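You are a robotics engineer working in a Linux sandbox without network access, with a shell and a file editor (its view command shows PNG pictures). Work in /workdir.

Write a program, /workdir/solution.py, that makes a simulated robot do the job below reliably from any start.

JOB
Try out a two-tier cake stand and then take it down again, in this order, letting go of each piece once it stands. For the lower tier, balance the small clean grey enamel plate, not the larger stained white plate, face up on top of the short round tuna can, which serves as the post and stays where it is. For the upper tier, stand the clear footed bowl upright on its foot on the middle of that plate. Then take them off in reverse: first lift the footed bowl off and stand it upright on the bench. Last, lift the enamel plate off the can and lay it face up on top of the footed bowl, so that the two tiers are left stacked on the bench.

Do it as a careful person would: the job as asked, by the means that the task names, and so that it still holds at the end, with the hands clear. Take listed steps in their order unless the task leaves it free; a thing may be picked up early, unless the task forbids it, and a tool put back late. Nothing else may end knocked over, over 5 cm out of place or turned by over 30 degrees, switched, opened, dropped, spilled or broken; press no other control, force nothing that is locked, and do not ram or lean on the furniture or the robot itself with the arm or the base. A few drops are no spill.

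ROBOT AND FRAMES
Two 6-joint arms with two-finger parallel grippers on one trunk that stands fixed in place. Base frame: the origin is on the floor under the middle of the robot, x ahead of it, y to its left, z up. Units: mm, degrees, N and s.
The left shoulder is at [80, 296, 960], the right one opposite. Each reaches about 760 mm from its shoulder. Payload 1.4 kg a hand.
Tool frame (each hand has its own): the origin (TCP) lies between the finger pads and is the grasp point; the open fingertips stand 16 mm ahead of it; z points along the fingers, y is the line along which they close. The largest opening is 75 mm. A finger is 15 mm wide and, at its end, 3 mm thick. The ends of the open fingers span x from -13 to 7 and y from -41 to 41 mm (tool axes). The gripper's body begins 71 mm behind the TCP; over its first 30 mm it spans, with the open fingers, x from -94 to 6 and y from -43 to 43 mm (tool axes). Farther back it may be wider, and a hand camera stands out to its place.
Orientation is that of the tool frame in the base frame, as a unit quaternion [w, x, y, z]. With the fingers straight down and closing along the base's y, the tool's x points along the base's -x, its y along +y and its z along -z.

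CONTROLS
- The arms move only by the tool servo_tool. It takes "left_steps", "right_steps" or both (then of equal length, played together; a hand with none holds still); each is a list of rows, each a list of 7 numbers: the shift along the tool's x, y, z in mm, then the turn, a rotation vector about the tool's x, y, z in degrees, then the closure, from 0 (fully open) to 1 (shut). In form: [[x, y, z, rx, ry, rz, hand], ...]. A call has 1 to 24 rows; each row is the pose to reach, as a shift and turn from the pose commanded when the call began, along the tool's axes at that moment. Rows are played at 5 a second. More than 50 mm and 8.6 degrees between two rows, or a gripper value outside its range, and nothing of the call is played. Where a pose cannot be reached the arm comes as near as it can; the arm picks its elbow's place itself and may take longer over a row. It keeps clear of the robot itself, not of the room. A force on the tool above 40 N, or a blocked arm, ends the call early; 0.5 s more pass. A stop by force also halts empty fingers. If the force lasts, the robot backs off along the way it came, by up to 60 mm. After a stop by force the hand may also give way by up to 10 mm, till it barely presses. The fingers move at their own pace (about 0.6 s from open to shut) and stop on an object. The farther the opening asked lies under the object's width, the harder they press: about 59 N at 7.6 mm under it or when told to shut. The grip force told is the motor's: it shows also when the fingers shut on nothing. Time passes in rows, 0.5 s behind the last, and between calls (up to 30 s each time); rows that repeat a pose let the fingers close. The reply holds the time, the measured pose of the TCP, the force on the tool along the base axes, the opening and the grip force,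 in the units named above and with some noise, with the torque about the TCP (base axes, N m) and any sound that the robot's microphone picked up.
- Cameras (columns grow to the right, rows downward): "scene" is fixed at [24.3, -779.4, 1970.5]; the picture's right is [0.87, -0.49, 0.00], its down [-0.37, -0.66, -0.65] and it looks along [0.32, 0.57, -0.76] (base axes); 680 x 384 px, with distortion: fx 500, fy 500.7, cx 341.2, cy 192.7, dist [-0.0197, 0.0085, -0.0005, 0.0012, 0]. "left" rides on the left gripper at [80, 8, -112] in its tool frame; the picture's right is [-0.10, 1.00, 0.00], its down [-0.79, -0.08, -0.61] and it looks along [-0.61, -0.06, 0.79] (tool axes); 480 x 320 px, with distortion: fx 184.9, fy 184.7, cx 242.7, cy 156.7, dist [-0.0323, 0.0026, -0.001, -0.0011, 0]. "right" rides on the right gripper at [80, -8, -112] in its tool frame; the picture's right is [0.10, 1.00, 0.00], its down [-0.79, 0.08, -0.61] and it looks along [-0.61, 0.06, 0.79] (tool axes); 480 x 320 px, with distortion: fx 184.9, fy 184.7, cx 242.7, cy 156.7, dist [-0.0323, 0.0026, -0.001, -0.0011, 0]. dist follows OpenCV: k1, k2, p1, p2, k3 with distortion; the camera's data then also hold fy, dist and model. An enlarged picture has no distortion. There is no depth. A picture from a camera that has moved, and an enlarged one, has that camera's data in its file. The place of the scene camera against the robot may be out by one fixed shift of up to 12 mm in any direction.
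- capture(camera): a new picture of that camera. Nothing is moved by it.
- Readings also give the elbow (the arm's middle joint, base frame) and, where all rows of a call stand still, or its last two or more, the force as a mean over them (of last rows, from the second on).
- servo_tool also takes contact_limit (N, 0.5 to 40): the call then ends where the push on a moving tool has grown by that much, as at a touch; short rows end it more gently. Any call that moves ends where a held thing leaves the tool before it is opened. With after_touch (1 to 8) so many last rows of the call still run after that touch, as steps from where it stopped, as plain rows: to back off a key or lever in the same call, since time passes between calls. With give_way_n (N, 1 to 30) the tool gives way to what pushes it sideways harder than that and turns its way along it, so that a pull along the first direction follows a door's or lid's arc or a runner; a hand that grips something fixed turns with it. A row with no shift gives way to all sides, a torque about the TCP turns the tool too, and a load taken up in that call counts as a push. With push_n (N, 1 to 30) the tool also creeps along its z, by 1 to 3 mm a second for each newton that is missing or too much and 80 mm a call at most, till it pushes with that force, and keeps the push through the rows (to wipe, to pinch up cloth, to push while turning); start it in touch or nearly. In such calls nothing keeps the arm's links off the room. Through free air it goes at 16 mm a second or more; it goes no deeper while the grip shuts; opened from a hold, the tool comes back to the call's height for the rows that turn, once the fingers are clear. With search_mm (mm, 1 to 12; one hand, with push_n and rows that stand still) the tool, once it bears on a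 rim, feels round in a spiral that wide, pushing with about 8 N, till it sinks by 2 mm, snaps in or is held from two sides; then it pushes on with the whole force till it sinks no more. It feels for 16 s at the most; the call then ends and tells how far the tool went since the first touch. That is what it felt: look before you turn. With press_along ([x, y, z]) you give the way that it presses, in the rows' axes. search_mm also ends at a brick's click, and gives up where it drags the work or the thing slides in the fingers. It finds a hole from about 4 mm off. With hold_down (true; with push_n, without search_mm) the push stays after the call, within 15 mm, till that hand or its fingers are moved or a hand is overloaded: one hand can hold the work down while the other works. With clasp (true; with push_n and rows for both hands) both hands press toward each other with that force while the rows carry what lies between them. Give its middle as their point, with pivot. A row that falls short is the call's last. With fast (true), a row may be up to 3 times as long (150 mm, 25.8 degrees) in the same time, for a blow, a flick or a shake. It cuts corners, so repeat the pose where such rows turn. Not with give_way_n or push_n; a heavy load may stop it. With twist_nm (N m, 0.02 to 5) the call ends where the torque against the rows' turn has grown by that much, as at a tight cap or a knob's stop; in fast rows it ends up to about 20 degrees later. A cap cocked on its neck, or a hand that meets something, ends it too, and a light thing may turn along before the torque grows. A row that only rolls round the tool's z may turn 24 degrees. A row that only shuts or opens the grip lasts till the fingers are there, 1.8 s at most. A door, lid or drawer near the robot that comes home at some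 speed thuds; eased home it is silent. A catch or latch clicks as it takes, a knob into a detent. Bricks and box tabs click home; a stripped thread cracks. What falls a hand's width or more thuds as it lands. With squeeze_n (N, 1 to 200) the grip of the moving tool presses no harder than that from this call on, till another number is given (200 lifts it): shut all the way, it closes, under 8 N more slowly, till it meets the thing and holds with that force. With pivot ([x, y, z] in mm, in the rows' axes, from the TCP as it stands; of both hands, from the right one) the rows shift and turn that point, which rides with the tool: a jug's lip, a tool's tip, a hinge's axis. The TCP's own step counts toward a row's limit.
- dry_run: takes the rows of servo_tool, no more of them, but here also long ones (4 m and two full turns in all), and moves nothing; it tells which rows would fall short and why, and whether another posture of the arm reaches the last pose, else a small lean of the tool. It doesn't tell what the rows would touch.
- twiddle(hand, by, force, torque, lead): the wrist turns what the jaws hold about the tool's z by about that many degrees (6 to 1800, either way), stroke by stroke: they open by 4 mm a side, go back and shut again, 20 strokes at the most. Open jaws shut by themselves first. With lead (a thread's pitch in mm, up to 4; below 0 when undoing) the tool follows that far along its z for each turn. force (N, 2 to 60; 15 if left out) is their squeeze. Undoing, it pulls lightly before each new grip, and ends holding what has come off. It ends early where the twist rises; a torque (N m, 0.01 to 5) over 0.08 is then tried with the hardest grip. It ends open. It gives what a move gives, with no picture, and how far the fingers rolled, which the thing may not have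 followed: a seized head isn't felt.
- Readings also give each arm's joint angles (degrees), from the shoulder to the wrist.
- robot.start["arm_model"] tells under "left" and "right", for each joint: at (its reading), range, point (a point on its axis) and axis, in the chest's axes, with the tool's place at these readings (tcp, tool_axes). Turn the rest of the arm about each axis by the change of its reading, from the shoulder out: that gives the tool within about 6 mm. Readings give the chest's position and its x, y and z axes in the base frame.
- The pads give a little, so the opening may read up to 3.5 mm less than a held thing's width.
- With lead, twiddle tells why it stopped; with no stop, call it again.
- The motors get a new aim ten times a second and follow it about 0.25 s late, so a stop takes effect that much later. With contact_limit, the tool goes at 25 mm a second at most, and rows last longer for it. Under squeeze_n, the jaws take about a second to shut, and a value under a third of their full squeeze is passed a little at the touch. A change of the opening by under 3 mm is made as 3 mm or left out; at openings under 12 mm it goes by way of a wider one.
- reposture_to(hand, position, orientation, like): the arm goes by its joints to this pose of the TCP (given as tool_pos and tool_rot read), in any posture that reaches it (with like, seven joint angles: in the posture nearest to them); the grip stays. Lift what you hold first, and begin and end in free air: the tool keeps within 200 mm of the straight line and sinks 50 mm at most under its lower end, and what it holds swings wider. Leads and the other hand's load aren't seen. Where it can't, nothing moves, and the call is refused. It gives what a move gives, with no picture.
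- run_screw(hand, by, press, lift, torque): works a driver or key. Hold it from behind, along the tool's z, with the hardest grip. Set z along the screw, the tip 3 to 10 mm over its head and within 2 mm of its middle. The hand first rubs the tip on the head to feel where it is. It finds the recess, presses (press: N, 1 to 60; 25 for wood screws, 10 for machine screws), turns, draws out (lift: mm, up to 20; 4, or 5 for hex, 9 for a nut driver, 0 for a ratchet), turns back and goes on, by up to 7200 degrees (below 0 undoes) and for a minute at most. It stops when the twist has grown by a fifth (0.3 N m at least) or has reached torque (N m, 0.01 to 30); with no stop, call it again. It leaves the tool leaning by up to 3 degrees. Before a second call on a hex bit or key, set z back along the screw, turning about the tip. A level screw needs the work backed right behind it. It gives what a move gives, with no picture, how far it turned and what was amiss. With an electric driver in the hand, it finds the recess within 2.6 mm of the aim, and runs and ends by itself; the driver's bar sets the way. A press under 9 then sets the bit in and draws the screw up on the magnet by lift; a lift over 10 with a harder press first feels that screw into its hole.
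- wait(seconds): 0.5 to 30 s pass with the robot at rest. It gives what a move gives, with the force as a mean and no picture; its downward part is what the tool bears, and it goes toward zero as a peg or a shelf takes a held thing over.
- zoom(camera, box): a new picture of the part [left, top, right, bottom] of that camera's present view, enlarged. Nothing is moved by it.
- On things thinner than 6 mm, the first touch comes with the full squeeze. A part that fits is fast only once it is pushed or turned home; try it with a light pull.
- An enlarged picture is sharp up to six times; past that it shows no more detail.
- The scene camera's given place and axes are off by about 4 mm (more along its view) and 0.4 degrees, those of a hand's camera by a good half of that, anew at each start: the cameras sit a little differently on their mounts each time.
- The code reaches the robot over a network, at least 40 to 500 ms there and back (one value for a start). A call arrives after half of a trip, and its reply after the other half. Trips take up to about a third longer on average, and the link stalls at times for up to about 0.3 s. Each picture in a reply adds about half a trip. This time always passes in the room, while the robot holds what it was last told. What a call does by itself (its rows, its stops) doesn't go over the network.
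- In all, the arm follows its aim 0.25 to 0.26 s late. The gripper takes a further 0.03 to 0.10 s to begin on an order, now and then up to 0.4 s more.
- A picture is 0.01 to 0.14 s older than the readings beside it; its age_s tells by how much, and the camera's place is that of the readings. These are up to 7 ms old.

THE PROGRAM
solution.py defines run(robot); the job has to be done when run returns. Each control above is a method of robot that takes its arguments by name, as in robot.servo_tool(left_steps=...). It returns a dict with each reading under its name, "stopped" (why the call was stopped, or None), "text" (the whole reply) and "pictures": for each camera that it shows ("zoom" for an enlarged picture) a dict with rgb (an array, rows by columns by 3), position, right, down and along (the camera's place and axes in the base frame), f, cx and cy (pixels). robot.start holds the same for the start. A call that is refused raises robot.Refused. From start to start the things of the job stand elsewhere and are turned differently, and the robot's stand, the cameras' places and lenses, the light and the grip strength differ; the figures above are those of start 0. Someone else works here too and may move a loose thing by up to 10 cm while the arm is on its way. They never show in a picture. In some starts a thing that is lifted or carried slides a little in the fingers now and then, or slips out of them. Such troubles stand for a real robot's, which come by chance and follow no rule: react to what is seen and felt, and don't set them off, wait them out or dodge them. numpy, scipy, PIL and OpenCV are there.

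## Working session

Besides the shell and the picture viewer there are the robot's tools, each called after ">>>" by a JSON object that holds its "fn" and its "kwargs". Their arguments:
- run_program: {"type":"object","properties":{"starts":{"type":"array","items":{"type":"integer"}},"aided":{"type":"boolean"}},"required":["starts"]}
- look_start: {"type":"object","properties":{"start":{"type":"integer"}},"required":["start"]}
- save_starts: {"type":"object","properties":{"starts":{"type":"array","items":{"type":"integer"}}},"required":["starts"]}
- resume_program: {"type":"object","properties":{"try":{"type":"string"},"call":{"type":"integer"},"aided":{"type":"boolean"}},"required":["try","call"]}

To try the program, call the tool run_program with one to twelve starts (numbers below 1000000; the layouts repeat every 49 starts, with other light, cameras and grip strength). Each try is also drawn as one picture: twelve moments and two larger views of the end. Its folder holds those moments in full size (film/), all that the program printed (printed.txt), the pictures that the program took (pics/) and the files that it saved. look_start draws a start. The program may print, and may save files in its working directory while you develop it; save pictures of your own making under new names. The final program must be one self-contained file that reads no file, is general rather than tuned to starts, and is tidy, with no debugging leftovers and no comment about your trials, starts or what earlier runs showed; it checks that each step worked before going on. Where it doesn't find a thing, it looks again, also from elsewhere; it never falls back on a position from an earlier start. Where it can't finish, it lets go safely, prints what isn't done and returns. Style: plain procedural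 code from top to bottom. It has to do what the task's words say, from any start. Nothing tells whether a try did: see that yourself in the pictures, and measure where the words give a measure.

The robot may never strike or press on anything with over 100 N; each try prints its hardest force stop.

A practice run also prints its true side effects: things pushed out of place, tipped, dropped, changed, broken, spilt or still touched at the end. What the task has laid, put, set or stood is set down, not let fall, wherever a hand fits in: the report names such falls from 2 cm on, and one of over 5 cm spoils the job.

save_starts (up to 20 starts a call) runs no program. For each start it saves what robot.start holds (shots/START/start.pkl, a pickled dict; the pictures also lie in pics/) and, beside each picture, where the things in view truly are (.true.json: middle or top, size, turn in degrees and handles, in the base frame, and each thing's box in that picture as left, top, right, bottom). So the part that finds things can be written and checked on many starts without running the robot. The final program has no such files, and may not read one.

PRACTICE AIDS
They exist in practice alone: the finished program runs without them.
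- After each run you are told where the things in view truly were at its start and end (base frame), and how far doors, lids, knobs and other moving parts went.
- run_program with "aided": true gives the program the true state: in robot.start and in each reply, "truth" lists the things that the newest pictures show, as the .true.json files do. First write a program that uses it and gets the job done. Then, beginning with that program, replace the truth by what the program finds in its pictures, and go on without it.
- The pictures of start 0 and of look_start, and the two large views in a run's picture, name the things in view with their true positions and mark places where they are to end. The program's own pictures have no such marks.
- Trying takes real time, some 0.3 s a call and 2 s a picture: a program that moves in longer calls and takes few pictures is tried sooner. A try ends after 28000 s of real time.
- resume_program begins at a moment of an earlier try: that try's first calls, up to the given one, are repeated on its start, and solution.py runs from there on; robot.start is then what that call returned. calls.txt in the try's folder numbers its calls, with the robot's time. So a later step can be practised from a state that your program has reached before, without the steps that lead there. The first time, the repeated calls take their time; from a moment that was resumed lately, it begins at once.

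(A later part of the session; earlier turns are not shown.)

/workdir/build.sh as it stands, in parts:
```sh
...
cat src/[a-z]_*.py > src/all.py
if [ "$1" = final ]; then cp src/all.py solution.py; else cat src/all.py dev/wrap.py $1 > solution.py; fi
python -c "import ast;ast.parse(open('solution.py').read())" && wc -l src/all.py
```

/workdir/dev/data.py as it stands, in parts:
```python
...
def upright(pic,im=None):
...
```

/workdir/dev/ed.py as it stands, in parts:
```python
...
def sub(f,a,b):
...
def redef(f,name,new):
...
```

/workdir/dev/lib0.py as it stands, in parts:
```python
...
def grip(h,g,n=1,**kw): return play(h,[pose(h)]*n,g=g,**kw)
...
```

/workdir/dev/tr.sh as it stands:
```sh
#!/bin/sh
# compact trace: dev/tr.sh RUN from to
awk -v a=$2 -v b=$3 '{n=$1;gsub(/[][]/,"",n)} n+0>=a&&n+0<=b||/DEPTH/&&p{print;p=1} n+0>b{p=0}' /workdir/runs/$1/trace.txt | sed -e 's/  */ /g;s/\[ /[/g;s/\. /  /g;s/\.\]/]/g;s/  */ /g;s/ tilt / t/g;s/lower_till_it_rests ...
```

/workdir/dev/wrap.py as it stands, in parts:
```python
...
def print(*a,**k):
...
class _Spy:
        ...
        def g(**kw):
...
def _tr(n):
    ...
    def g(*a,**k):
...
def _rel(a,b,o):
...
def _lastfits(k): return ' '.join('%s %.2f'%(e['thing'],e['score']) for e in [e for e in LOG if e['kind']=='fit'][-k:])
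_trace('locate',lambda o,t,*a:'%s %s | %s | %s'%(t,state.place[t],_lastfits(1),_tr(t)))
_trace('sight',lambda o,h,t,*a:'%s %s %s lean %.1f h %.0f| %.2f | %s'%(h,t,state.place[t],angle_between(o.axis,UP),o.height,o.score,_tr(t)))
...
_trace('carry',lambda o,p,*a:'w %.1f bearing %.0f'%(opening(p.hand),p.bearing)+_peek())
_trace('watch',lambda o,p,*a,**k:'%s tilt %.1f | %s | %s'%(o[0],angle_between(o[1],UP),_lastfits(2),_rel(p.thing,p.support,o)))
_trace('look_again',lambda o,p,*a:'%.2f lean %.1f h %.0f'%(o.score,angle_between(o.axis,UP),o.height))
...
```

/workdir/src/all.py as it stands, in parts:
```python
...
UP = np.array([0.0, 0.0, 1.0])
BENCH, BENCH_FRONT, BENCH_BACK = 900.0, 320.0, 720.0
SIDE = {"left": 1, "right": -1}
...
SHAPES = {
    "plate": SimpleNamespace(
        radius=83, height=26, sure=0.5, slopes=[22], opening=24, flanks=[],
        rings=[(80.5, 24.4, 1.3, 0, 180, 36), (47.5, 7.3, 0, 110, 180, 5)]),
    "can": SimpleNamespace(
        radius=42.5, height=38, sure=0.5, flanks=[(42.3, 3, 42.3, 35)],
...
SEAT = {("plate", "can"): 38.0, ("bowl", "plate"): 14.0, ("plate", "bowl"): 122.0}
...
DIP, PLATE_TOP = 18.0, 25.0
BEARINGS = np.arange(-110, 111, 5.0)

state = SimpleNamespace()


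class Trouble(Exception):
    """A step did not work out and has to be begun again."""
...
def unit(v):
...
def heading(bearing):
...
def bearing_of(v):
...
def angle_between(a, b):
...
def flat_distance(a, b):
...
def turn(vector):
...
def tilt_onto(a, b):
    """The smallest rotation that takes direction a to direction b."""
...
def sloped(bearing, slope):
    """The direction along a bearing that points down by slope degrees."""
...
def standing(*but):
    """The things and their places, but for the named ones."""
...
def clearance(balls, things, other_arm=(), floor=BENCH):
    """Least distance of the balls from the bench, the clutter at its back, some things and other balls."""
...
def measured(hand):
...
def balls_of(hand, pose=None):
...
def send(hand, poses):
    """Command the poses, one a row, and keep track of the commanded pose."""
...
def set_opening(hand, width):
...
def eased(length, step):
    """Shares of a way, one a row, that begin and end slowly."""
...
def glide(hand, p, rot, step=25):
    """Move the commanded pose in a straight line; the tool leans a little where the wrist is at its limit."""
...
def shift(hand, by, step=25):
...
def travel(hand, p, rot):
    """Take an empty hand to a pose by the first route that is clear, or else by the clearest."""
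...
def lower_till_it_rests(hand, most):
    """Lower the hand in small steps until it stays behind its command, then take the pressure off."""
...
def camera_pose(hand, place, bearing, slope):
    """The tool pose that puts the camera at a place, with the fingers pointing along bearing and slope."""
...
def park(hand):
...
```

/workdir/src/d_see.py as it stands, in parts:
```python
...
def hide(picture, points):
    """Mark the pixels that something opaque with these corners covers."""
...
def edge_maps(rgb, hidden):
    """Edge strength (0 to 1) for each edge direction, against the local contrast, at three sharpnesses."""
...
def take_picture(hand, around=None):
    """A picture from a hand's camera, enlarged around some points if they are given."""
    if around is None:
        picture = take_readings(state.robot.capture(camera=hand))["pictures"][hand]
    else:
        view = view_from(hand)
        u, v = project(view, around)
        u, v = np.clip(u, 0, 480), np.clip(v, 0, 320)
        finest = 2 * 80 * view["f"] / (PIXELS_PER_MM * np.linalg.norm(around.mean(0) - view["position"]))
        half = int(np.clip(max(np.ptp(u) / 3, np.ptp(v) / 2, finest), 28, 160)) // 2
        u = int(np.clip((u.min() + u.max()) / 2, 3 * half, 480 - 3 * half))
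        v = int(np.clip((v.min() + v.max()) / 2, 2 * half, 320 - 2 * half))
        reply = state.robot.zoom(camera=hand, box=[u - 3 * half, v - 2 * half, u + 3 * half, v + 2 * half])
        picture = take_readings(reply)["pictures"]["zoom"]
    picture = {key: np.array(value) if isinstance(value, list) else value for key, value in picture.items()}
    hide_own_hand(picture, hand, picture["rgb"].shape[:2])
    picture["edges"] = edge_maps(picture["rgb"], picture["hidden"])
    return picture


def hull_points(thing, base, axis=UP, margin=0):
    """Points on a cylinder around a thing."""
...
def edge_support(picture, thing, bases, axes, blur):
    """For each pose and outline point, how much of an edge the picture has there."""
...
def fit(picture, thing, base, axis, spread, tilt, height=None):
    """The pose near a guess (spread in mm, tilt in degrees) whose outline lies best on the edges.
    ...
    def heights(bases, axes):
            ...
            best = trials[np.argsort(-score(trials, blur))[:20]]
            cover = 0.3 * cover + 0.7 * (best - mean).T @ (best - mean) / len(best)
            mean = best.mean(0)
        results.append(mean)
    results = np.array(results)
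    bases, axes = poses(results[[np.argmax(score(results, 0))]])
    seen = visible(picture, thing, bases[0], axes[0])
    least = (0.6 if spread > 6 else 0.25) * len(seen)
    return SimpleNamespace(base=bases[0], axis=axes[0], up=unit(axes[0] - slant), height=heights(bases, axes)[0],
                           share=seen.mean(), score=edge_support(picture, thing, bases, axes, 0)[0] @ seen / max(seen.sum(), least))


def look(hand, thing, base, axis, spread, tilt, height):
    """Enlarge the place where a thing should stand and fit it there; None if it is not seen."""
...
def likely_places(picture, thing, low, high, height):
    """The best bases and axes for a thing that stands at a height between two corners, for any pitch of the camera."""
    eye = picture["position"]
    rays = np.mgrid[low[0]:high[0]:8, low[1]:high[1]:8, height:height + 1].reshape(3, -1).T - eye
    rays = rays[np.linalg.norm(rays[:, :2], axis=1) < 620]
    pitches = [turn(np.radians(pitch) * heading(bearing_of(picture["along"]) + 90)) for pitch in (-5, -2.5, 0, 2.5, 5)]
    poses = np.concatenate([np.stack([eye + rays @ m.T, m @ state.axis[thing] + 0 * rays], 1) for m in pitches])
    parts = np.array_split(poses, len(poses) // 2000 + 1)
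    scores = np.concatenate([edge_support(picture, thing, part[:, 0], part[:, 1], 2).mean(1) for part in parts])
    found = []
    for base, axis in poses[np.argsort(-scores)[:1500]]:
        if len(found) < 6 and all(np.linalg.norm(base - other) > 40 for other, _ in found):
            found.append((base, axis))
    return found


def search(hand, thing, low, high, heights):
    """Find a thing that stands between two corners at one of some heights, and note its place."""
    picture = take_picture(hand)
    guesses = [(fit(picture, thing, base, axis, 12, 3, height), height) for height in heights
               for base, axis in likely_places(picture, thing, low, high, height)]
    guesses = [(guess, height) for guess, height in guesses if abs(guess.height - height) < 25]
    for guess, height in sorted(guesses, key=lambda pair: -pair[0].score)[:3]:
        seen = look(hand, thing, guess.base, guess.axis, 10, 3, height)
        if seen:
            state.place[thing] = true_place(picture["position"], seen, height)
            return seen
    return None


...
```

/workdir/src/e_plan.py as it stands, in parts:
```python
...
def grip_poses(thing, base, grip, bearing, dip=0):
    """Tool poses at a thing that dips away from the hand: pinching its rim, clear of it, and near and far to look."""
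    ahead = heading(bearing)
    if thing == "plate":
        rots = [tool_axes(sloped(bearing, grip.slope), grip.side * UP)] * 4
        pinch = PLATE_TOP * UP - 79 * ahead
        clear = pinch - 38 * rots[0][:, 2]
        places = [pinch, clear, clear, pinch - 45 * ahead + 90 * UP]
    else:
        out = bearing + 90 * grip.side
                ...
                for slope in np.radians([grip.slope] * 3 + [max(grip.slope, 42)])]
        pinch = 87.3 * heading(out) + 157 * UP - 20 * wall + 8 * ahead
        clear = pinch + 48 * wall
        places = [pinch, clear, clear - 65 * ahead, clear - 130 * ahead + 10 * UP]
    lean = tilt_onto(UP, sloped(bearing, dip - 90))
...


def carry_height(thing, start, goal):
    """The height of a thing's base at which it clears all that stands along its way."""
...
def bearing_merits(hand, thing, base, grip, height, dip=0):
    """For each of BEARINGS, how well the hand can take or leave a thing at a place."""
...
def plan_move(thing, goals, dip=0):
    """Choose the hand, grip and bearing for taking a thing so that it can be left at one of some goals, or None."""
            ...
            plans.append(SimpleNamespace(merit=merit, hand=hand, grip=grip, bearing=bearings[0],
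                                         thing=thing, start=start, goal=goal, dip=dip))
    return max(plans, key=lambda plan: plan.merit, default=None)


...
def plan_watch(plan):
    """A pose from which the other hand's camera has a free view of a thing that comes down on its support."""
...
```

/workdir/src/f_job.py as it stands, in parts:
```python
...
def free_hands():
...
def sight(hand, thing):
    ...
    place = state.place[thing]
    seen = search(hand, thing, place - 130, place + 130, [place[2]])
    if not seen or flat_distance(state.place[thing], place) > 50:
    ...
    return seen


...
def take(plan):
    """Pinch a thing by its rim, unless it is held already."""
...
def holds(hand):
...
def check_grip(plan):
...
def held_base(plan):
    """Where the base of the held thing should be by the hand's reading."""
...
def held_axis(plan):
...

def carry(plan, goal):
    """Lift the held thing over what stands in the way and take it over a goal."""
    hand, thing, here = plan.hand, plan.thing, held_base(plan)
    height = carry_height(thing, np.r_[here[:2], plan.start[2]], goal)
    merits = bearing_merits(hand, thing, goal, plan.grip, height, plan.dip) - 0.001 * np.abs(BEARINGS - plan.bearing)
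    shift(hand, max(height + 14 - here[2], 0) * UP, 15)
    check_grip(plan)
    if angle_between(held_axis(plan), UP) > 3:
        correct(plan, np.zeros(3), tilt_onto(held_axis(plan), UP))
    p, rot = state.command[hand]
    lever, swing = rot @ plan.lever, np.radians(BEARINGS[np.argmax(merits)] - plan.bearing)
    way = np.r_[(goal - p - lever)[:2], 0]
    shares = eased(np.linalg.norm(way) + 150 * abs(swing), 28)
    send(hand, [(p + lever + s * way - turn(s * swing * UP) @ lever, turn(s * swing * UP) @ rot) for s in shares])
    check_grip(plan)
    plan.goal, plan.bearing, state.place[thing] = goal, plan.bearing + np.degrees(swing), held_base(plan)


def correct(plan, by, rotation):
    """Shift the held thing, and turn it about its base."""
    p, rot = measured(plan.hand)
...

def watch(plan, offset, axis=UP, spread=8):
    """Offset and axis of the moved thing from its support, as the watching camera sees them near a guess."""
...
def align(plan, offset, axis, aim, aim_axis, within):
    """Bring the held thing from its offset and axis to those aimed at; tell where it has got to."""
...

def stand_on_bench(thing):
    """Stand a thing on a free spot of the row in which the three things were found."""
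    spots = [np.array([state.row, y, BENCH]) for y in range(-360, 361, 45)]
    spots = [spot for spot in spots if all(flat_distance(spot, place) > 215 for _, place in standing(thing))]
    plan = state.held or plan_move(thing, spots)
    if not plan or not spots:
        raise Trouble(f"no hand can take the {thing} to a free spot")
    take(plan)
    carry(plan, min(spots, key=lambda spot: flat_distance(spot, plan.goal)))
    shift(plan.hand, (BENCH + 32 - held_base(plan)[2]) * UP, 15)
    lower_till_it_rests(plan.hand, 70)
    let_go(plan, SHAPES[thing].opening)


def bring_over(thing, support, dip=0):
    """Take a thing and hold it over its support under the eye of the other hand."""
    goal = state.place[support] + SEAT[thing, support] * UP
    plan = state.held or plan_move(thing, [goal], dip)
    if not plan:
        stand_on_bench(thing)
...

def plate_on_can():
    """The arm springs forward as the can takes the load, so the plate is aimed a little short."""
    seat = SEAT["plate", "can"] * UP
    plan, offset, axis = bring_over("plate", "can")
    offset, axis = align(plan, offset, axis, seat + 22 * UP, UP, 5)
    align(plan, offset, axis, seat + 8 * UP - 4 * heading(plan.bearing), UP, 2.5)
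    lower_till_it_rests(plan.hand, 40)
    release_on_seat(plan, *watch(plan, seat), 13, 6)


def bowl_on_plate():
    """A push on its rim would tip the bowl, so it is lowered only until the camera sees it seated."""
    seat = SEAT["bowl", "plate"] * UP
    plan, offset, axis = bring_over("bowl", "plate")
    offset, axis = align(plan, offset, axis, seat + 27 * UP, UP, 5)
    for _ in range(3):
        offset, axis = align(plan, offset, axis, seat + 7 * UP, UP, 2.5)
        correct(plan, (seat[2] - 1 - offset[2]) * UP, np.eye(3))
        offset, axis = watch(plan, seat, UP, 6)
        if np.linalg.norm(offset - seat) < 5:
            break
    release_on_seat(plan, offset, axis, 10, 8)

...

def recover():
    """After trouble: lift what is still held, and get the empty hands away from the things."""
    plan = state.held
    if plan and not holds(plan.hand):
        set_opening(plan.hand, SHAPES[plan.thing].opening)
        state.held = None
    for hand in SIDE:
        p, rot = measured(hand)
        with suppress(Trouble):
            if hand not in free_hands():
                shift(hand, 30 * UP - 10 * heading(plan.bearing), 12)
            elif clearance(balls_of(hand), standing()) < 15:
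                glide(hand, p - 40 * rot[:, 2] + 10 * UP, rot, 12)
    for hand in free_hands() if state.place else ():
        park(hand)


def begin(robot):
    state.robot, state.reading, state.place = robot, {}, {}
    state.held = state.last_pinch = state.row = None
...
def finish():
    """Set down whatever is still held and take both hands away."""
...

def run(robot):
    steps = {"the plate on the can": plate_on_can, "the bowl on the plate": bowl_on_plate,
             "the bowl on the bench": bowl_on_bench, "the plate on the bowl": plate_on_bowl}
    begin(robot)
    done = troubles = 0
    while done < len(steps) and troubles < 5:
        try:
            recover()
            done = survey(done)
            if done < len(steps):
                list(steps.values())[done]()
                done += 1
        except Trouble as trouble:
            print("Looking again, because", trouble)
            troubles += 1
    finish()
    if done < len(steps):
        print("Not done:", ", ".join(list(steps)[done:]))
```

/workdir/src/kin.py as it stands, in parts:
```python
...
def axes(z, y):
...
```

```bash
cd /workdir
python - <<'E'
exec(open('dev/ed.py').read())
# --- grip geometry
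sub('src/e_plan.py','''        pinch = 87.3 * heading(out) + 157 * UP - 20 * wall + 8 * ahead
''','''        half_chord = 11 / np.tan(np.radians(grip.slope)) + 8
        pinch = (87.3 - half_chord ** 2 / 350) * heading(out) + 157 * UP - 18 * wall + (half_chord - 12) * ahead
''')
sub('src/e_plan.py','''        places = [pinch, clear, clear - 65 * ahead, clear - 130 * ahead + 10 * UP]''','''        places = [pinch, clear, clear - (half_chord + 45) * ahead, clear - (half_chord + 110) * ahead + 10 * UP]''')
sub('src/e_plan.py','''    """Tool poses at a thing that dips away from the hand: pinching its rim, clear of it, and near and far to look."""''','''    """Tool poses at a thing that dips away from the hand: pinching its rim, clear of it, and near and far to look.

    The fingers lie along a chord of the bowl's rim; they have to be square to it, or they jam half shut.
    """''')
sub('src/e_plan.py','thing=thing, start=start, goal=goal, dip=dip))','thing=thing, start=start, goal=goal, dip=dip, troubles=0))')
# --- search
redef('src/d_see.py','search','''
def search(hand, thing, middle, extent):
    """Find a thing that stands within some distance of a place, at that height, and note where it is."""
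    picture, height = take_picture(hand), middle[2]
    guesses = [fit(picture, thing, base, axis, 12, 3, height)
               for base, axis in likely_places(picture, thing, middle - extent, middle + extent, height)]
    guesses = [guess for guess in guesses if abs(guess.height - height) < 25]
    for guess in sorted(guesses, key=lambda g: min(flat_distance(g.base, middle), 100) / 1500 - g.score)[:3]:
        seen = look(hand, thing, guess.base, guess.axis, 10, 3, height)
        if seen:
            state.place[thing] = true_place(picture["position"], seen, height)
            return seen
    return None
''')
sub('src/d_see.py','''    rays = rays[np.linalg.norm(rays[:, :2], axis=1) < 620]
''','''    rays = rays[np.linalg.norm(rays[:, :2], axis=1) < 620]
    if not len(rays):
        return []
''')
sub('src/d_see.py','''    return SimpleNamespace(base=bases[0], axis=axes[0], up=unit(axes[0] - slant), height=heights(bases, axes)[0],
                           share=seen.mean(), score=edge_support(picture, thing, bases, axes, 0)[0] @ seen / max(seen.sum(), least))''','''    support = edge_support(picture, thing, bases, axes, 0)[0] @ seen / max(seen.sum(), least)
    return SimpleNamespace(thing=thing, hand=picture["hand"], eye=picture["position"], base=bases[0], axis=axes[0],
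                           up=unit(axes[0] - slant), height=heights(bases, axes)[0], share=seen.mean(), score=support)''')
sub('src/d_see.py','''    picture["edges"] = edge_maps(picture["rgb"], picture["hidden"])
    return picture''','''    return dict(picture, hand=hand, edges=edge_maps(picture["rgb"], picture["hidden"]))''')
sub('src/d_see.py','true_place(picture["position"], seen, height)','true_place(seen, height)')
redef('src/d_see.py','true_place','''
def true_place(seen, height):
    """Where a seen thing stands, with the camera's error in pitch taken out by its known height."""
    ray = seen.base - seen.eye
    far = np.sqrt(max(np.dot(ray, ray) - (height - seen.eye[2]) ** 2, 0))
    return np.r_[(seen.eye + far * heading(bearing_of(ray)))[:2], height]


def watch(thing, below, offset, axis=UP, spread=8):
    """Offset and axis of a thing from its support, near a guess, by the camera that has seen the support."""
    lean = tilt_onto(UP, below.axis)
    base, axis = below.base + lean @ offset, lean @ axis
    around = [hull_points(below.thing, below.base, below.axis, 8), hull_points(thing, base, axis, 1.5 * spread)]
    picture = take_picture(below.hand, np.vstack(around))
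    above = fit(picture, thing, base, axis, spread, min(spread / 2, 4.5 if thing == "plate" else 7))
    if above.score < SHAPES[thing].sure:
        raise Trouble(f"the {thing} is not to be seen over the {below.thing}")
    if thing == "plate":
        hide(picture, np.vstack([hull_points("plate", above.base, above.axis)[12:], above.base - 22 * above.axis]))
    again = fit(picture, below.thing, below.base, below.axis, 3, 0.7)
    if again.share > 0.4 and again.score < 0.7 * SHAPES[below.thing].sure:
        raise Trouble(f"the {below.thing} is not where it was")
    return lean.T @ (above.base - below.base), lean.T @ above.axis
''')
f='src/f_job.py'
redef(f,'watch','')
import re
s=open(f).read(); s=s.replace('watch(plan, ','watch(plan.thing, plan.below, ').replace('plan_watch(plan.thing, plan.below, ','plan_watch(plan, '); open(f,'w').write(s)
redef(f,'locate','''
def locate(thing):
    """Look for a thing near its last place, else all over the bench, from one viewpoint after another."""
    regions = [(np.array([(BENCH_FRONT + BENCH_BACK) / 2, 0, BENCH]), np.array([190, 540, 0]))]
    side = -1 if thing == "bowl" else 1
    if thing in state.place:
        regions.insert(0, (state.place[thing], 130))
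        side = state.place[thing][1]
    hands = sorted(free_hands(), key=lambda hand: -side * SIDE[hand])
    for region, (place, bearing, slope), hand in product(regions, VIEWPOINTS, hands):
        with suppress(Trouble):
            travel(hand, *camera_pose(hand, np.multiply(place, [1, SIDE[hand], 1]), bearing * SIDE[hand], slope))
            seen = search(hand, thing, *region)
            if seen:
                return seen
    if thing not in state.place:
        raise Trouble(f"the {thing} is nowhere to be seen")
    return None
''')
sub(f,'seen = search(hand, thing, place - 130, place + 130, [place[2]])','seen = search(hand, thing, place, 130)')
sub('src/a_head.py','''BEARINGS = np.arange(-110, 111, 5.0)
''','''BEARINGS = np.arange(-110, 111, 5.0)
# Where the left camera looks over the bench from (the right one opposite): place, bearing and slope of the fingers.
VIEWPOINTS = [([150, 230, 1190], -5, 53), ([220, 360, 1210], -20, 56), ([220, 150, 1210], 10, 56)]
''')
redef(f,'carry','''
def carry(plan, goal):
    """Lift the held thing over what stands in the way and take it over a goal."""
    hand, thing, here = plan.hand, plan.thing, held_base(plan)
    height = carry_height(thing, np.r_[here[:2], plan.start[2]], goal)
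    merits = bearing_merits(hand, thing, goal, plan.grip, height, plan.dip) - 0.001 * np.abs(BEARINGS - plan.bearing)
    if merits.max() < -0.5:
        raise Trouble(f"the {hand} hand cannot take the {thing} that far")
    shift(hand, max(height + 14 - here[2], 0) * UP, 15)
    check_grip(plan)
    if angle_between(held_axis(plan), UP) > 3:
        correct(plan, np.zeros(3), tilt_onto(held_axis(plan), UP))
    p, rot = state.command[hand]
    lever, swing = rot @ plan.lever, np.radians(BEARINGS[np.argmax(merits)] - plan.bearing)
    way = np.r_[(goal - p - lever)[:2], min(height + 8 - held_base(plan)[2], 0)]
    shares = eased(np.linalg.norm(way) + 150 * abs(swing), 28)
    send(hand, [(p + lever + s * way - turn(s * swing * UP) @ lever, turn(s * swing * UP) @ rot) for s in shares])
    plan.goal, plan.bearing, state.place[thing] = goal, plan.bearing + np.degrees(swing), held_base(plan)
    check_grip(plan)
''')
redef(f,'let_go','''
def support_under(thing, base):
    """The thing on which another comes to stand at a place; None for the bench."""
    return next((other for other, place in standing(thing)
                 if (thing, other) in SEAT and place[2] < base[2] - 10 and flat_distance(place, base) < 45), None)


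def let_go(plan, width):
    """Open the fingers and draw the hand back from the thing."""
    pinch, clear = [p for p, _ in grip_poses(plan.thing, np.zeros(3), plan.grip, plan.bearing)[:2]]
    (p, rot), base = measured(plan.hand), held_base(plan)
    support = support_under(plan.thing, base)
    base[2] = state.place[support][2] + SEAT[plan.thing, support] if support else BENCH
    state.held, state.place[plan.thing] = None, base
    set_opening(plan.hand, width)
    if plan.thing == "bowl":
        state.last_pinch = plan.bearing + 90 * plan.grip.side
    glide(plan.hand, p + tilt_onto(UP, sloped(plan.bearing, plan.dip - 90)) @ (clear - pinch), rot, 12)
    shift(plan.hand, 35 * UP)
''')
redef(f,'stand_on_bench','''
def stand_on_bench(thing):
    """Stand a thing on a free spot of the row in which the three things were found."""
    spots = [np.array([state.row, y, BENCH]) for y in range(-360, 361, 45)]
    spots = [spot for spot in spots if all(flat_distance(spot, place) > 215 for _, place in standing(thing))]
    plan = state.held or plan_move(thing, spots)
    if not plan or not spots:
        raise Trouble(f"no hand can take the {thing} to a free spot")
    if state.held:
        merits = [min(bearing_merits(plan.hand, thing, spot, plan.grip, BENCH + 60).max(), 0.4)
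                  - flat_distance(spot, held_base(plan)) / 1000 for spot in spots]
        plan.goal, plan.dip = spots[np.argmax(merits)], 0
    take(plan)
    carry(plan, plan.goal)
    shift(plan.hand, (BENCH + 32 - held_base(plan)[2]) * UP, 15)
    lower_till_it_rests(plan.hand, 70)
    check_grip(plan)
    let_go(plan, SHAPES[thing].opening)
''')
redef(f,'plate_on_can','''
def plate_on_can():
    """Once the plate rests on the can its height is known, and that tells how far off the camera the can is."""
    seat = SEAT["plate", "can"] * UP
    plan, offset, axis = bring_over("plate", "can")
    can = plan.below
    lean = tilt_onto(UP, can.axis)
    ray = lean.T @ unit(can.base - can.eye)
    for height in (20, 12, 12):
        align(plan, offset, axis, seat + height * UP - 4 * heading(plan.bearing), UP, 3)
        lower_till_it_rests(plan.hand, 60)
        offset, axis = watch("plate", can, seat, UP, 10)
        gap = offset[2] - seat[2] - SHAPES["can"].radius * np.hypot(*axis[:2])
        slide = ray * np.clip(gap / ray[2], -40, 40)
        can.base, offset = can.base + lean @ slide, offset - slide
        if flat_distance(offset, seat) < 7:
            break
        shift(plan.hand, 28 * UP, 12)
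        offset, axis = watch("plate", can, offset + 15 * UP)
    release_on_seat(plan, offset, 12, 6)
''')
sub(f,'release_on_seat(plan, offset, axis, 10, 8)','release_on_seat(plan, offset, 10, 8)')
redef(f,'release_on_seat','''
def note_on(thing, support, offset, axis):
    state.place[thing] = state.place[support] + np.r_[offset[:2], SEAT[thing, support]]
    state.axis[thing] = axis if angle_between(axis, UP) > 2.5 else UP


def release_on_seat(plan, offset, most_offset, most_tilt):
    """Let go of a thing that has come down on its support, and see that it stands in the middle and upright."""
    thing, support = plan.thing, plan.support
    seat = SEAT[thing, support] * UP
    if offset[2] > seat[2] + 12 or flat_distance(offset, seat) > 1.5 * most_offset:
        raise Trouble(f"the {thing} has not come down on the {support}")
    let_go(plan, 45)
    offset, axis = watch(thing, plan.below, seat)
    note_on(thing, support, offset, axis)
    if flat_distance(offset, seat) > most_offset or angle_between(axis, UP) > most_tilt:
        raise Trouble(f"the {thing} does not stand well on the {support}")
''')
redef(f,'survey','''
def stands_on(thing, support):
    seat = SEAT.get((thing, support))
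    return seat is not None and abs(state.place[thing][2] - state.place[support][2] - seat) < 0.01


def survey(done):
    """Find the things that are not held, and tell how many steps stand as done.

    A thing on the plate or in the bowl may lean, so it is measured against that support.
    """
    if state.row is None:
        for thing in SHAPES:
            locate(thing)
        state.row = np.median([place[0] for place in state.place.values()])
        return done
    held, below = state.held and state.held.thing, None
    for thing in sorted({"plate", "bowl"} - {held}, key=lambda name: (state.place[name][2], name)):
        if below and stands_on(thing, below.thing):
            with suppress(Trouble):
                note_on(thing, below.thing, *watch(thing, below, SEAT[thing, below.thing] * UP, UP, 12))
                continue
        below = locate(thing)
        if state.place[thing][2] == BENCH:
            state.axis[thing] = UP
    if stands_on("plate", "can"):
        state.place["can"] = np.r_[state.place["plate"][:2], BENCH]
    elif done < 2:
        locate("can")
        done = 0
    return 4 if done == 3 and stands_on("plate", "bowl") else done
''')
redef(f,'recover','''
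def recover():
    """After trouble: lift what is still held, and get the empty hands away from the things."""
    plan = state.held
    if plan and not holds(plan.hand):
        with suppress(Trouble):
            let_go(plan, SHAPES[plan.thing].opening)
    elif plan:
        plan.troubles += 1
        for by in (30 * UP, 20 * UP - 30 * heading(plan.bearing)):
            with suppress(Trouble):
                shift(plan.hand, by, 12)
        state.place[plan.thing] = held_base(plan)
    for hand in free_hands() if state.place else ():
        if clearance(balls_of(hand), standing()) < 10:
            with suppress(Trouble):
                shift(hand, 45 * UP - 25 * measured(hand)[1][:, 2], 12)
        park(hand)
''')
redef(f,'run','''
def run(robot):
    steps = [("plate", "can", plate_on_can), ("bowl", "plate", bowl_on_plate),
             ("bowl", "bench", bowl_on_bench), ("plate", "bowl", plate_on_bowl)]
    begin(robot)
    done = troubles = 0
    while done < len(steps) and troubles < 9:
        try:
            recover()
            done = survey(done)
            if done == len(steps):
                break
            thing, _, step = steps[done]
            if state.held and (state.held.thing != thing or state.held.troubles > 2) and step != bowl_on_bench:
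                stand_on_bench(state.held.thing)
            else:
                step()
                done += 1
        except Trouble as trouble:
            print("Looking again, because", trouble)
            troubles += 1
    finish()
    for thing, support, _ in steps[done:]:
        print(f"Not done: the {thing} on the {support}")
''')
# wrapper
sub('dev/wrap.py',"lambda o,p,*a,**k:'%s tilt %.1f | %s | %s'%(o[0],angle_between(o[1],UP),_lastfits(2),_rel(p.thing,p.support,o))","lambda o,t,b,*a,**k:'%s tilt %.1f | %s | %s'%(o[0],angle_between(o[1],UP),_lastfits(2),_rel(t,b.thing,o))")
sub('dev/wrap.py',"'%s %s | %s | %s'%(t,state.place[t],_lastfits(1),_tr(t))","'%s %s%s | %s | %s'%(t,state.place[t],'' if o else ' NOT FOUND',_lastfits(1),_tr(t))")
E
./build.sh; python -m pyflakes src/all.py 2>/dev/null; grep -n "watch(" src/f_job.py
```

```text
1107 src/all.py
126:        offset, axis = watch(plan.thing, plan.below, aim, aim_axis)
184:    travel(OTHER[plan.hand], *plan_watch(plan))
186:    return plan, *watch(plan.thing, plan.below, held_base(plan) - state.place[support] - 10 * UP, held_axis(plan), 14)
201:        offset, axis = watch("plate", can, seat, UP, 10)
208:        offset, axis = watch("plate", can, offset + 15 * UP)
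220:        offset, axis = watch(plan.thing, plan.below, seat, UP, 6)
238:    offset, axis = watch(thing, plan.below, seat)
255:        offset, axis = watch(plan.thing, plan.below, aim + 6 * UP, dipped)
258:    return watch(plan.thing, plan.below, 148 * UP - PLATE_TOP * dipped, sloped(bearing, DIP - 93))
274:            offset, axis = watch(plan.thing, plan.below, offset + 20 * UP, sloped(plan.bearing, DIP - 90))
284:    press_level(plan, pinch, *watch(plan.thing, plan.below, offset, axis))
294:        offset, axis = watch(plan.thing, plan.below, (offset + 123 * UP) / 2, unit(axis + UP), 10)
319:                note_on(thing, below.thing, *watch(thing, below, SEAT[thing, below.thing] * UP, UP, 12))
```

>>> {"fn": "run_program", "kwargs": {"starts": [26,35,9,46], "aided": true}}

```text
start 26: the program ran to its end; ended at 462 s after 278 calls; force stops 0; side effects: none; picture: runs/034_start26/film.png
truly, at the start (base frame, mm): enamel plate middle [511.0, 112.0, 913.0], turned -20.0 degrees; can of tuna middle [624.0, -240.0, 919.0], turned -63.0 degrees; footed trifle bowl middle [560.0, -400.0, 978.0], turned -90.0 degrees; tiled bench top [810.0, -130.0, 900.0], turned -90.0 degrees; towel drawer middle [636.0, 195.0, 746.0], slid to 0.0 (shut 0.0, open 380.0); cutlery drawer middle [636.0, -455.0, 746.0], slid to 0.1 (shut 0.0, open 380.0)
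truly, at the end (base frame, mm): enamel plate middle [600.0, 8.0, 1033.0], turned -66.0 degrees; can of tuna middle [624.0, -240.0, 919.0], turned -63.0 degrees; footed trifle bowl middle [601.0, 10.0, 978.0], turned -98.0 degrees; tiled bench top [810.0, -130.0, 900.0], turned -90.0 degrees
truly, parts that move: towel drawer slides from 0 (shut) to 380 (open) mm: 0 at the start, 0 to 0 on the way, 0 at the end; cutlery drawer slides from 0 (shut) to 380 (open) mm: 0.1 at the start, 0.1 to 0.1 on the way, 0.1 at the end; kettle lid turns from 0 (shut) to 82 (open) degrees: -0 at the start, -0 to -0 on the way, -0 at the end; toaster browning dial turns from 0 (shut) to 250 (open) degrees: 100 at the start, 100 to 100 on the way, 100 at the end; kitchen scale tare button slides from 0 (shut) to 2 (open) mm: -0 at the start, -0 to -0 on the way, -0 at the end; toaster lever slides from 0 (shut) to 76 (open) mm: -0 at the start, -0 to -0 on the way, -0 at the end
The plate lies on the bowl, but leans by 8 degrees.
calls 278 time 461.8 cpu 74

start 35: the program ran to its end; ended at 819 s after 420 calls; force stops 0; side effects: none; picture: runs/034_start35/film.png
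truly, at the start (base frame, mm): enamel plate middle [532.0, 366.0, 913.0], turned -80.0 degrees; can of tuna middle [625.0, 114.0, 919.0], turned 112.0 degrees; footed trifle bowl middle [517.0, -158.0, 978.0], turned -129.0 degrees; tiled bench top [810.0, 170.0, 900.0], turned -90.0 degrees; cutlery drawer middle [636.0, -155.0, 746.0], slid to 0.1 (shut 0.0, open 380.0); towel drawer middle [636.0, 495.0, 746.0], slid to 0.0 (shut 0.0, open 380.0)
truly, at the end (base frame, mm): enamel plate middle [631.0, 117.0, 951.0], turned -107.0 degrees; can of tuna middle [625.0, 114.0, 919.0], turned 112.0 degrees; footed trifle bowl middle [535.0, 4.0, 978.0], turned -155.0 degrees; tiled bench top [810.0, 170.0, 900.0], turned -90.0 degrees
truly, parts that move: cutlery drawer slides from 0 (shut) to 380 (open) mm: 0.1 at the start, 0.1 to 0.1 on the way, 0.1 at the end; towel drawer slides from 0 (shut) to 380 (open) mm: 0 at the start, 0 to 0 on the way, 0 at the end; kitchen scale tare button slides from 0 (shut) to 2 (open) mm: -0 at the start, -0 to -0 on the way, -0 at the end
[102] TROUBLE in bowl_on_plate : no hand could take the bowl all the way to the plate
[144] TROUBLE in bowl_on_plate : no hand could take the bowl all the way to the plate
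[185] TROUBLE in bowl_on_plate : no hand could take the bowl all the way to the plate
[200] TROUBLE in bowl_on_plate/take/look_again : the bowl is not where it was
[242] TROUBLE in bowl_on_plate : no hand could take the bowl all the way to the plate
[285] TROUBLE in bowl_on_plate : no hand could take the bowl all the way to the plate
[331] TROUBLE in bowl_on_plate : no hand could take the bowl all the way to the plate
[375] TROUBLE in bowl_on_plate : no hand could take the bowl all the way to the plate
[419] TROUBLE in bowl_on_plate : no hand could take the bowl all the way to the plate
Not done: the bowl on the plate
Not done: the bowl on the bench
Not done: the plate on the bowl
calls 420 time 819.1 cpu 219

start 9: the program ran to its end; ended at 423 s after 261 calls; force stops 0; side effects: none; picture: runs/034_start9/film.png
truly, at the start (base frame, mm): enamel plate middle [382.0, 226.0, 913.0], turned -92.0 degrees; can of tuna middle [514.0, 66.0, 919.0], turned -4.0 degrees; footed trifle bowl middle [445.0, -142.0, 978.0], turned -83.0 degrees; tiled bench top [710.0, 70.0, 900.0], turned -90.0 degrees; mug middle [650.0, 370.0, 947.0], turned -120.0 degrees; towel drawer middle [536.0, 395.0, 746.0], slid to 0.0 (shut 0.0, open 380.0); cereal bowl middle [670.0, 150.0, 934.0], turned -90.0 degrees
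truly, at the end (base frame, mm): enamel plate middle [457.0, -176.0, 1038.0], turned -103.0 degrees; can of tuna middle [514.0, 66.0, 919.0], turned -4.0 degrees; footed trifle bowl middle [459.0, -176.0, 978.0], turned -94.0 degrees; tiled bench top [710.0, 70.0, 900.0], turned -90.0 degrees
truly, parts that move: towel drawer slides from 0 (shut) to 380 (open) mm: 0 at the start, 0 to 0 on the way, 0 at the end; kitchen scale tare button slides from 0 (shut) to 2 (open) mm: -0 at the start, -0 to -0 on the way, -0 at the end; cutlery drawer slides from 0 (shut) to 380 (open) mm: 0.1 at the start, 0.1 to 0.1 on the way, 0.1 at the end
calls 261 time 423.2 cpu 74

start 46: the program ran to its end; ended at 650 s after 440 calls; force stops 0; side effects: none; picture: runs/034_start46/film.png
truly, at the start (base frame, mm): enamel plate middle [511.0, 247.0, 913.0], turned 14.0 degrees; can of tuna middle [572.0, 74.0, 919.0], turned 147.0 degrees; footed trifle bowl middle [524.0, -251.0, 978.0], turned -74.0 degrees; tiled bench top [760.0, 20.0, 900.0], turned -90.0 degrees; towel drawer middle [586.0, 345.0, 746.0], slid to 0.0 (shut 0.0, open 380.0); cutlery drawer middle [586.0, -305.0, 746.0], slid to 0.1 (shut 0.0, open 380.0); mug middle [700.0, 320.0, 947.0], turned -120.0 degrees; mug middle [710.0, -280.0, 947.0], turned 110.0 degrees
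truly, at the end (base frame, mm): enamel plate middle [531.0, 312.0, 1032.0], turned 20.0 degrees; can of tuna middle [572.0, 74.0, 919.0], turned 147.0 degrees; footed trifle bowl middle [533.0, 314.0, 978.0], turned -72.0 degrees; tiled bench top [760.0, 20.0, 900.0], turned -90.0 degrees
truly, parts that move: towel drawer slides from 0 (shut) to 380 (open) mm: 0 at the start, 0 to 0 on the way, 0 at the end; cutlery drawer slides from 0 (shut) to 380 (open) mm: 0.1 at the start, 0.1 to 0.1 on the way, 0.1 at the end; toaster browning dial turns from 0 (shut) to 250 (open) degrees: 100 at the start, 100 to 100 on the way, 100 at the end; kitchen scale tare button slides from 0 (shut) to 2 (open) mm: -0 at the start, -0 to -0 on the way, -0 at the end; kettle lid turns from 0 (shut) to 82 (open) degrees: -0 at the start, -0 to -0 on the way, -0 at the end; toaster cancel button slides from 0 (shut) to 2 (open) mm: -0 at the start, -0 to -0 on the way, -0 at the end; toaster lever slides from 0 (shut) to 76 (open) mm: -0 at the start, -0 to -0 on the way, -0 at the end
[111] TROUBLE in bowl_on_plate/take : the bowl is not between the fingers
[126] TROUBLE in bowl_on_plate/take/sight : the bowl is not where it was
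[146] TROUBLE in bowl_on_plate/take : the bowl is not between the fingers
[169] TROUBLE in bowl_on_plate/take : the bowl is not between the fingers
The plate lies on the bowl, but leans by 9 degrees.
calls 440 time 649.6 cpu 129
```

```bash
cd /workdir; python dev/res.py 034; dev/tr.sh 034_start46 25 200;  python dev/calls.py 034_start46 right 105 113 bowl | cut -c1-170; python dev/calls.py 034_start46 right 141 147 bowl | cut -c1-170
```

```text
034_start26 
  [12] plate r-1/22 w3.6 w3.6 true(1,-4,38)t0 e(1,2,0) 
  [65] bowl r-1/22 w8.0 w7.6 true(2,-1,15)t1 e(1,2,2) true(2,-1,15)t1 e(2,1,1) 
  [109] bowl r-1/22 w7.6 w7.3 bench t6 
  [146] plate r1/22 w3.4 w3.4 D139.7(120,t14) D143.9(122,t15) true(-2,-4,121)t8 e(9,-2,-6)
034_start35 
  [12] plate l1/22 w3.6 w3.6 true(6,3,38)t0 e(0,-0,0) 
  [69] bowl r-1/50 w4.9 w4.9 ![102]bowl_on_plate 
  [109] bowl r-1/50 w3.6 w3.6 ![144]bowl_on_plate 
  [151] bowl r-1/40 w3.4 w3.1 ![185]bowl_on_plate 
  [192] bowl r-1/40 ![200]look_again 
  [207] bowl r-1/40 w3.9 w3.9 ![242]bowl_on_plate 
  [249] bowl r-1/40 w4.9 w4.9 ![285]bowl_on_plate 
  [292] bowl r-1/40 w6.5 w6.5 ![331]bowl_on_plate 
  [338] bowl r-1/40 w6.0 w6.0 ![375]bowl_on_plate 
  [382] bowl r-1/40 w5.2 w5.2 ![419]bowl_on_plate
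034_start46 
  [12] plate l-1/22 w3.5 w3.5 true(-9,6,38)t0 e(5,5,-6) 
  [98] bowl r-1/22 ![111]take 
  [121] bowl r-1/22 ![126]sight 
  [133] bowl r-1/22 ![146]take 
  [156] bowl r-1/22 ![169]take 
  [179] bowl r-1/22 w9.5 w9.5 true(1,1,15)t0 e(1,1,0) true(2,-0,15)t0 e(-2,-0,2) 
  [235] bowl l1/30 w5.2 w5.2 bench t1 
  [277] plate l-1/22 w3.5 w3.5 D146.1(123,t14) D145.6(125,t14) D140.7(119,t15) D142.3(122,t14) true(-3,-3,120)t8 e(6,2,-4)
034_start9 
  [8] plate l-1/22 w3.2 w3.2 true(-0,-1,38)t0 e(1,-0,-0) 
  [55] bowl r-1/22 w8.8 w8.2 true(-0,-2,15)t2 e(2,1,1) true(-0,-2,15)t2 e(0,-1,0) 
  [108] bowl r-1/22 w9.4 w8.8 bench t2 
  [150] plate r1/22 w4.0 w4.0 D142.1(120,t14) D142.5(121,t15) D147.4(125,t14) true(-3,0,126)t3 e(7,3,-3)
[25] carry w 3.5 bearing -25
[26] plan_watch right bearing 45 slope 29 dist 300
[30] sight right can [575.3 75.2 900 ] lean 1.5 h 899| 0.69 | can c[572 74 919] t0 z900.0
[31] watch [10.9 2.2 114.3] t5.4 p.68 c.66 | TRUE [10 0 115] t5 err [1 2 -1]
[34] watch [-6.6 -1.3 62 ] t0.9 p.70 c.66 | TRUE [-5 1 62] t1 err [-2 -2 0]
[37] watch [-6.2 0.4 52.8] t0.6 p.70 c.66 | TRUE [-4 2 53] t1 err [-2 -2 -0]
[47] lower z 952.7 cmd 950.6
[48] watch [4.1 -0.4 45.5] t3.2 p.67 c.61 | TRUE [5 -0 46] t3 err [-1 -0 -0]
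[50] watch [0.8 6.7 42.8] t1.0 p.70 c.62 | TRUE [-3 2 48] t1 err [4 5 -5]
[53] watch [-4 0.6 50.2] t0.7 p.69 c.66 | TRUE [-6 -2 55] t1 err [2 2 -5]
[65] lower z 946.2 cmd 944.1
[66] watch [1.7 -1.4 35.1] t3.6 p.76 c.50 | TRUE [-2 -6 40] t4 err [4 5 -5]
[68] watch [-11.7 -3.4 40.3] t0.5 p.79 c.51 | TRUE [-11 -3 40] t1 err [-1 -0 0]
[71] watch [-5.3 -2.7 51.8] t0.5 p.69 c.67 | TRUE [-3 0 51] t1 err [-2 -3 1]
[74] watch [-3.4 1.3 49.8] t0.1 p.69 c.69 | TRUE [-1 4 49] t0 err [-2 -3 1]
[82] lower z 953.4 cmd 951.3
[83] watch [6.7 -0.7 46.8] t2.6 p.63 c.67 | TRUE [7 1 47] t3 err [0 -2 -0]
[85] watch [4.5 9 42.7] t0.8 p.67 c.63 | TRUE [-1 3 49] t1 err [6 6 -6]
[89] watch [-3.7 11.2 31.9] t0.6 p.85 c.55 | TRUE [-9 6 38] t0 err [5 5 -6]
[95] locate bowl [522.9 -251.6 900 ] b.51 | bowl c[524 -251 978] t0 z900.0
[98] locate plate [561.5 81.2 938 ] p.81 | plate c[563 80 951] t0 z938.0
[98] plan_move bowl right side -1 slope 22 bearing 5.0 merit -0.38
[103] sight right bowl [526.2 -254 900 ] lean 1.6 h 899| 0.53 | bowl c[524 -251 978] t0 z900.0
[106] look_again 0.54 lean 2.1 h 895
[111] TROUBLE in bowl_on_plate/take : the bowl is not between the fingers
[118] locate bowl [527.2 -248.6 900 ] b.50 | bowl c[528 -247 978] t0 z900.0
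[121] locate plate [561.4 81.3 938 ] p.81 | plate c[563 80 951] t0 z938.0
[121] plan_move bowl right side -1 slope 22 bearing 5.0 merit -0.18
[126] TROUBLE in bowl_on_plate/take/sight : the bowl is not where it was
[130] locate bowl [464.9 -280.1 900 ] b.52 | bowl c[465 -280 978] t0 z900.0
[133] locate plate [561.5 81.5 938 ] p.81 | plate c[563 80 951] t0 z938.0
[133] plan_move bowl right side -1 slope 22 bearing 5.0 merit -0.19
[138] sight right bowl [466 -284.4 900 ] lean 1.9 h 900| 0.55 | bowl c[465 -280 978] t0 z900.0
[141] look_again 0.57 lean 1.7 h 897
[146] TROUBLE in bowl_on_plate/take : the bowl is not between the fingers
[153] locate bowl [466.3 -278.2 900 ] b.53 | bowl c[467 -278 978] t0 z900.0
[156] locate plate [562 81.4 938 ] p.81 | plate c[563 80 951] t0 z938.0
[156] plan_move bowl right side -1 slope 22 bearing 5.0 merit -0.20
[161] sight right bowl [467.8 -283.1 900 ] lean 1.9 h 900| 0.54 | bowl c[467 -278 978] t0 z900.0
[164] look_again 0.56 lean 1.5 h 896
[169] TROUBLE in bowl_on_plate/take : the bowl is not between the fingers
[176] locate bowl [470.5 -277.8 900 ] b.51 | bowl c[469 -278 978] t0 z900.0
[179] locate plate [561.9 81.9 938 ] p.81 | plate c[563 80 951] t0 z938.0
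[179] plan_move bowl right side -1 slope 22 bearing 5.0 merit -0.21
[184] sight right bowl [469.9 -281.9 900 ] lean 1.7 h 900| 0.54 | bowl c[469 -278 978] t0 z900.0
[187] look_again 0.55 lean 1.8 h 895
[192] take w 9.5
[194] carry w 9.5 bearing 5
[194] plan_watch left bearing -45 slope 22 dist 300
[198] sight left plate [573.2 80.4 938 ] lean 3.7 h 941| 0.63 | plate c[563 80 951] t0 z938.0
[199] watch [-8.2 -7.9 57.6] t4.3 b.46 p.63 | TRUE [-6 -10 57] t4 err [-2 2 1]
105 servo p [ 474.3 -340.9 1085.8] p-cmd [ 0.1 -0.6  0.8] rot [-0.2  0.5  0.6] w 45.0 F [1.3, -2.4, 1.5] M [-0.01, 0.05, 0.08]
107 servo p [ 549.7 -336.5 1086.3] p-cmd [-3.2 -1.   0.5] rot [-0.2  0.3  0.3] w 45.0 F [-2.1, 0.2, -0.8] M [0.0, 0.1, 0.05]
108 servo p [ 552.8 -336.  1083.3] p-cmd [-3.4 -0.9 -2.8] rot [-0.2  0.4  0. ] w 45.0 F [-5.4, -0.1, -1.7] M [0.01, -0.02, -0.01]
109 servo p [ 555.3 -330.1 1047.8] p-cmd [-0.5 -1.5  6. ] rot [-0.2 -0.4 -0.1] w 45.0 F [0.0, -0.9, 2.2] M [0.01, 0.07, 0.04]
110 servo p [ 553.4 -329.3 1039.6] p-cmd [ 0.4 -1.3  6.6] rot [-0.3 -0.7 -0.1] w 45.0 F [0.7, -0.8, 2.7] M [0.0, 0.17, 0.09]
111 servo p [ 553.8 -328.8 1039.9] p-cmd [ 0.8 -0.8  6.9] rot [-0.3 -1.  -0.2] w 10.2 F [-2.2, -0.3, 1.1] M [-0.08, 0.14, -0.03]
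112 servo p [ 553.8 -328.8 1039.8] p-cmd [ 0.8 -0.8  6.8] rot [-0.3 -1.  -0.2] w 45.2 F [-1.7, -0.4, -0.2] M [-0.02, -0.03, 0.0]
113 servo p [ 555.3 -334.1 1079.2] p-cmd [ 0.9  1.4 -8.2] rot [0.1 0.8 0.1] w 45.2 F [-0.3, 0.3, -3.0] M [0.0, -0.09, -0.06]
142 servo p [ 493.8 -363.8 1085. ] p-cmd [-2.9 -0.2 -2.8] rot [-0.1  0.5  0. ] w 44.8 F [-3.7, 0.8, -2.1] M [0.01, 0.06, 0.06]
143 servo p [ 496.5 -364.1 1088.7] p-cmd [-2.2 -0.  -0.6] rot [-0.1  0.4 -0.1] w 44.8 F [-1.7, 0.2, 0.0] M [-0.02, 0.08, 0.04]
144 servo p [ 497.  -358.8 1045.2] p-cmd [-0.4 -1.2  5.6] rot [-0.2 -0.3  0.1] w 44.8 F [-0.2, -0.6, 2.7] M [-0.03, 0.06, 0.07]
145 servo p [ 495.3 -358.1 1039. ] p-cmd [-0.3 -1.7  5.7] rot [-0.3 -0.6  0.1] w 44.8 F [0.4, -0.7, 2.8] M [-0.02, 0.16, 0.08]
146 servo p [ 495.5 -357.8 1039.1] p-cmd [-0.1 -1.4  5.8] rot [-0.4 -0.6  0.4] w 10.0 F [0.4, -0.7, 1.9] M [-0.02, 0.15, -0.01]
147 servo p [ 495.4 -357.9 1039. ] p-cmd [-0.2 -1.5  5.7] rot [-0.4 -0.6  0.2] w 45.0 F [-0.6, -0.6, 0.6] M [0.0, 0.02, 0.02]
```

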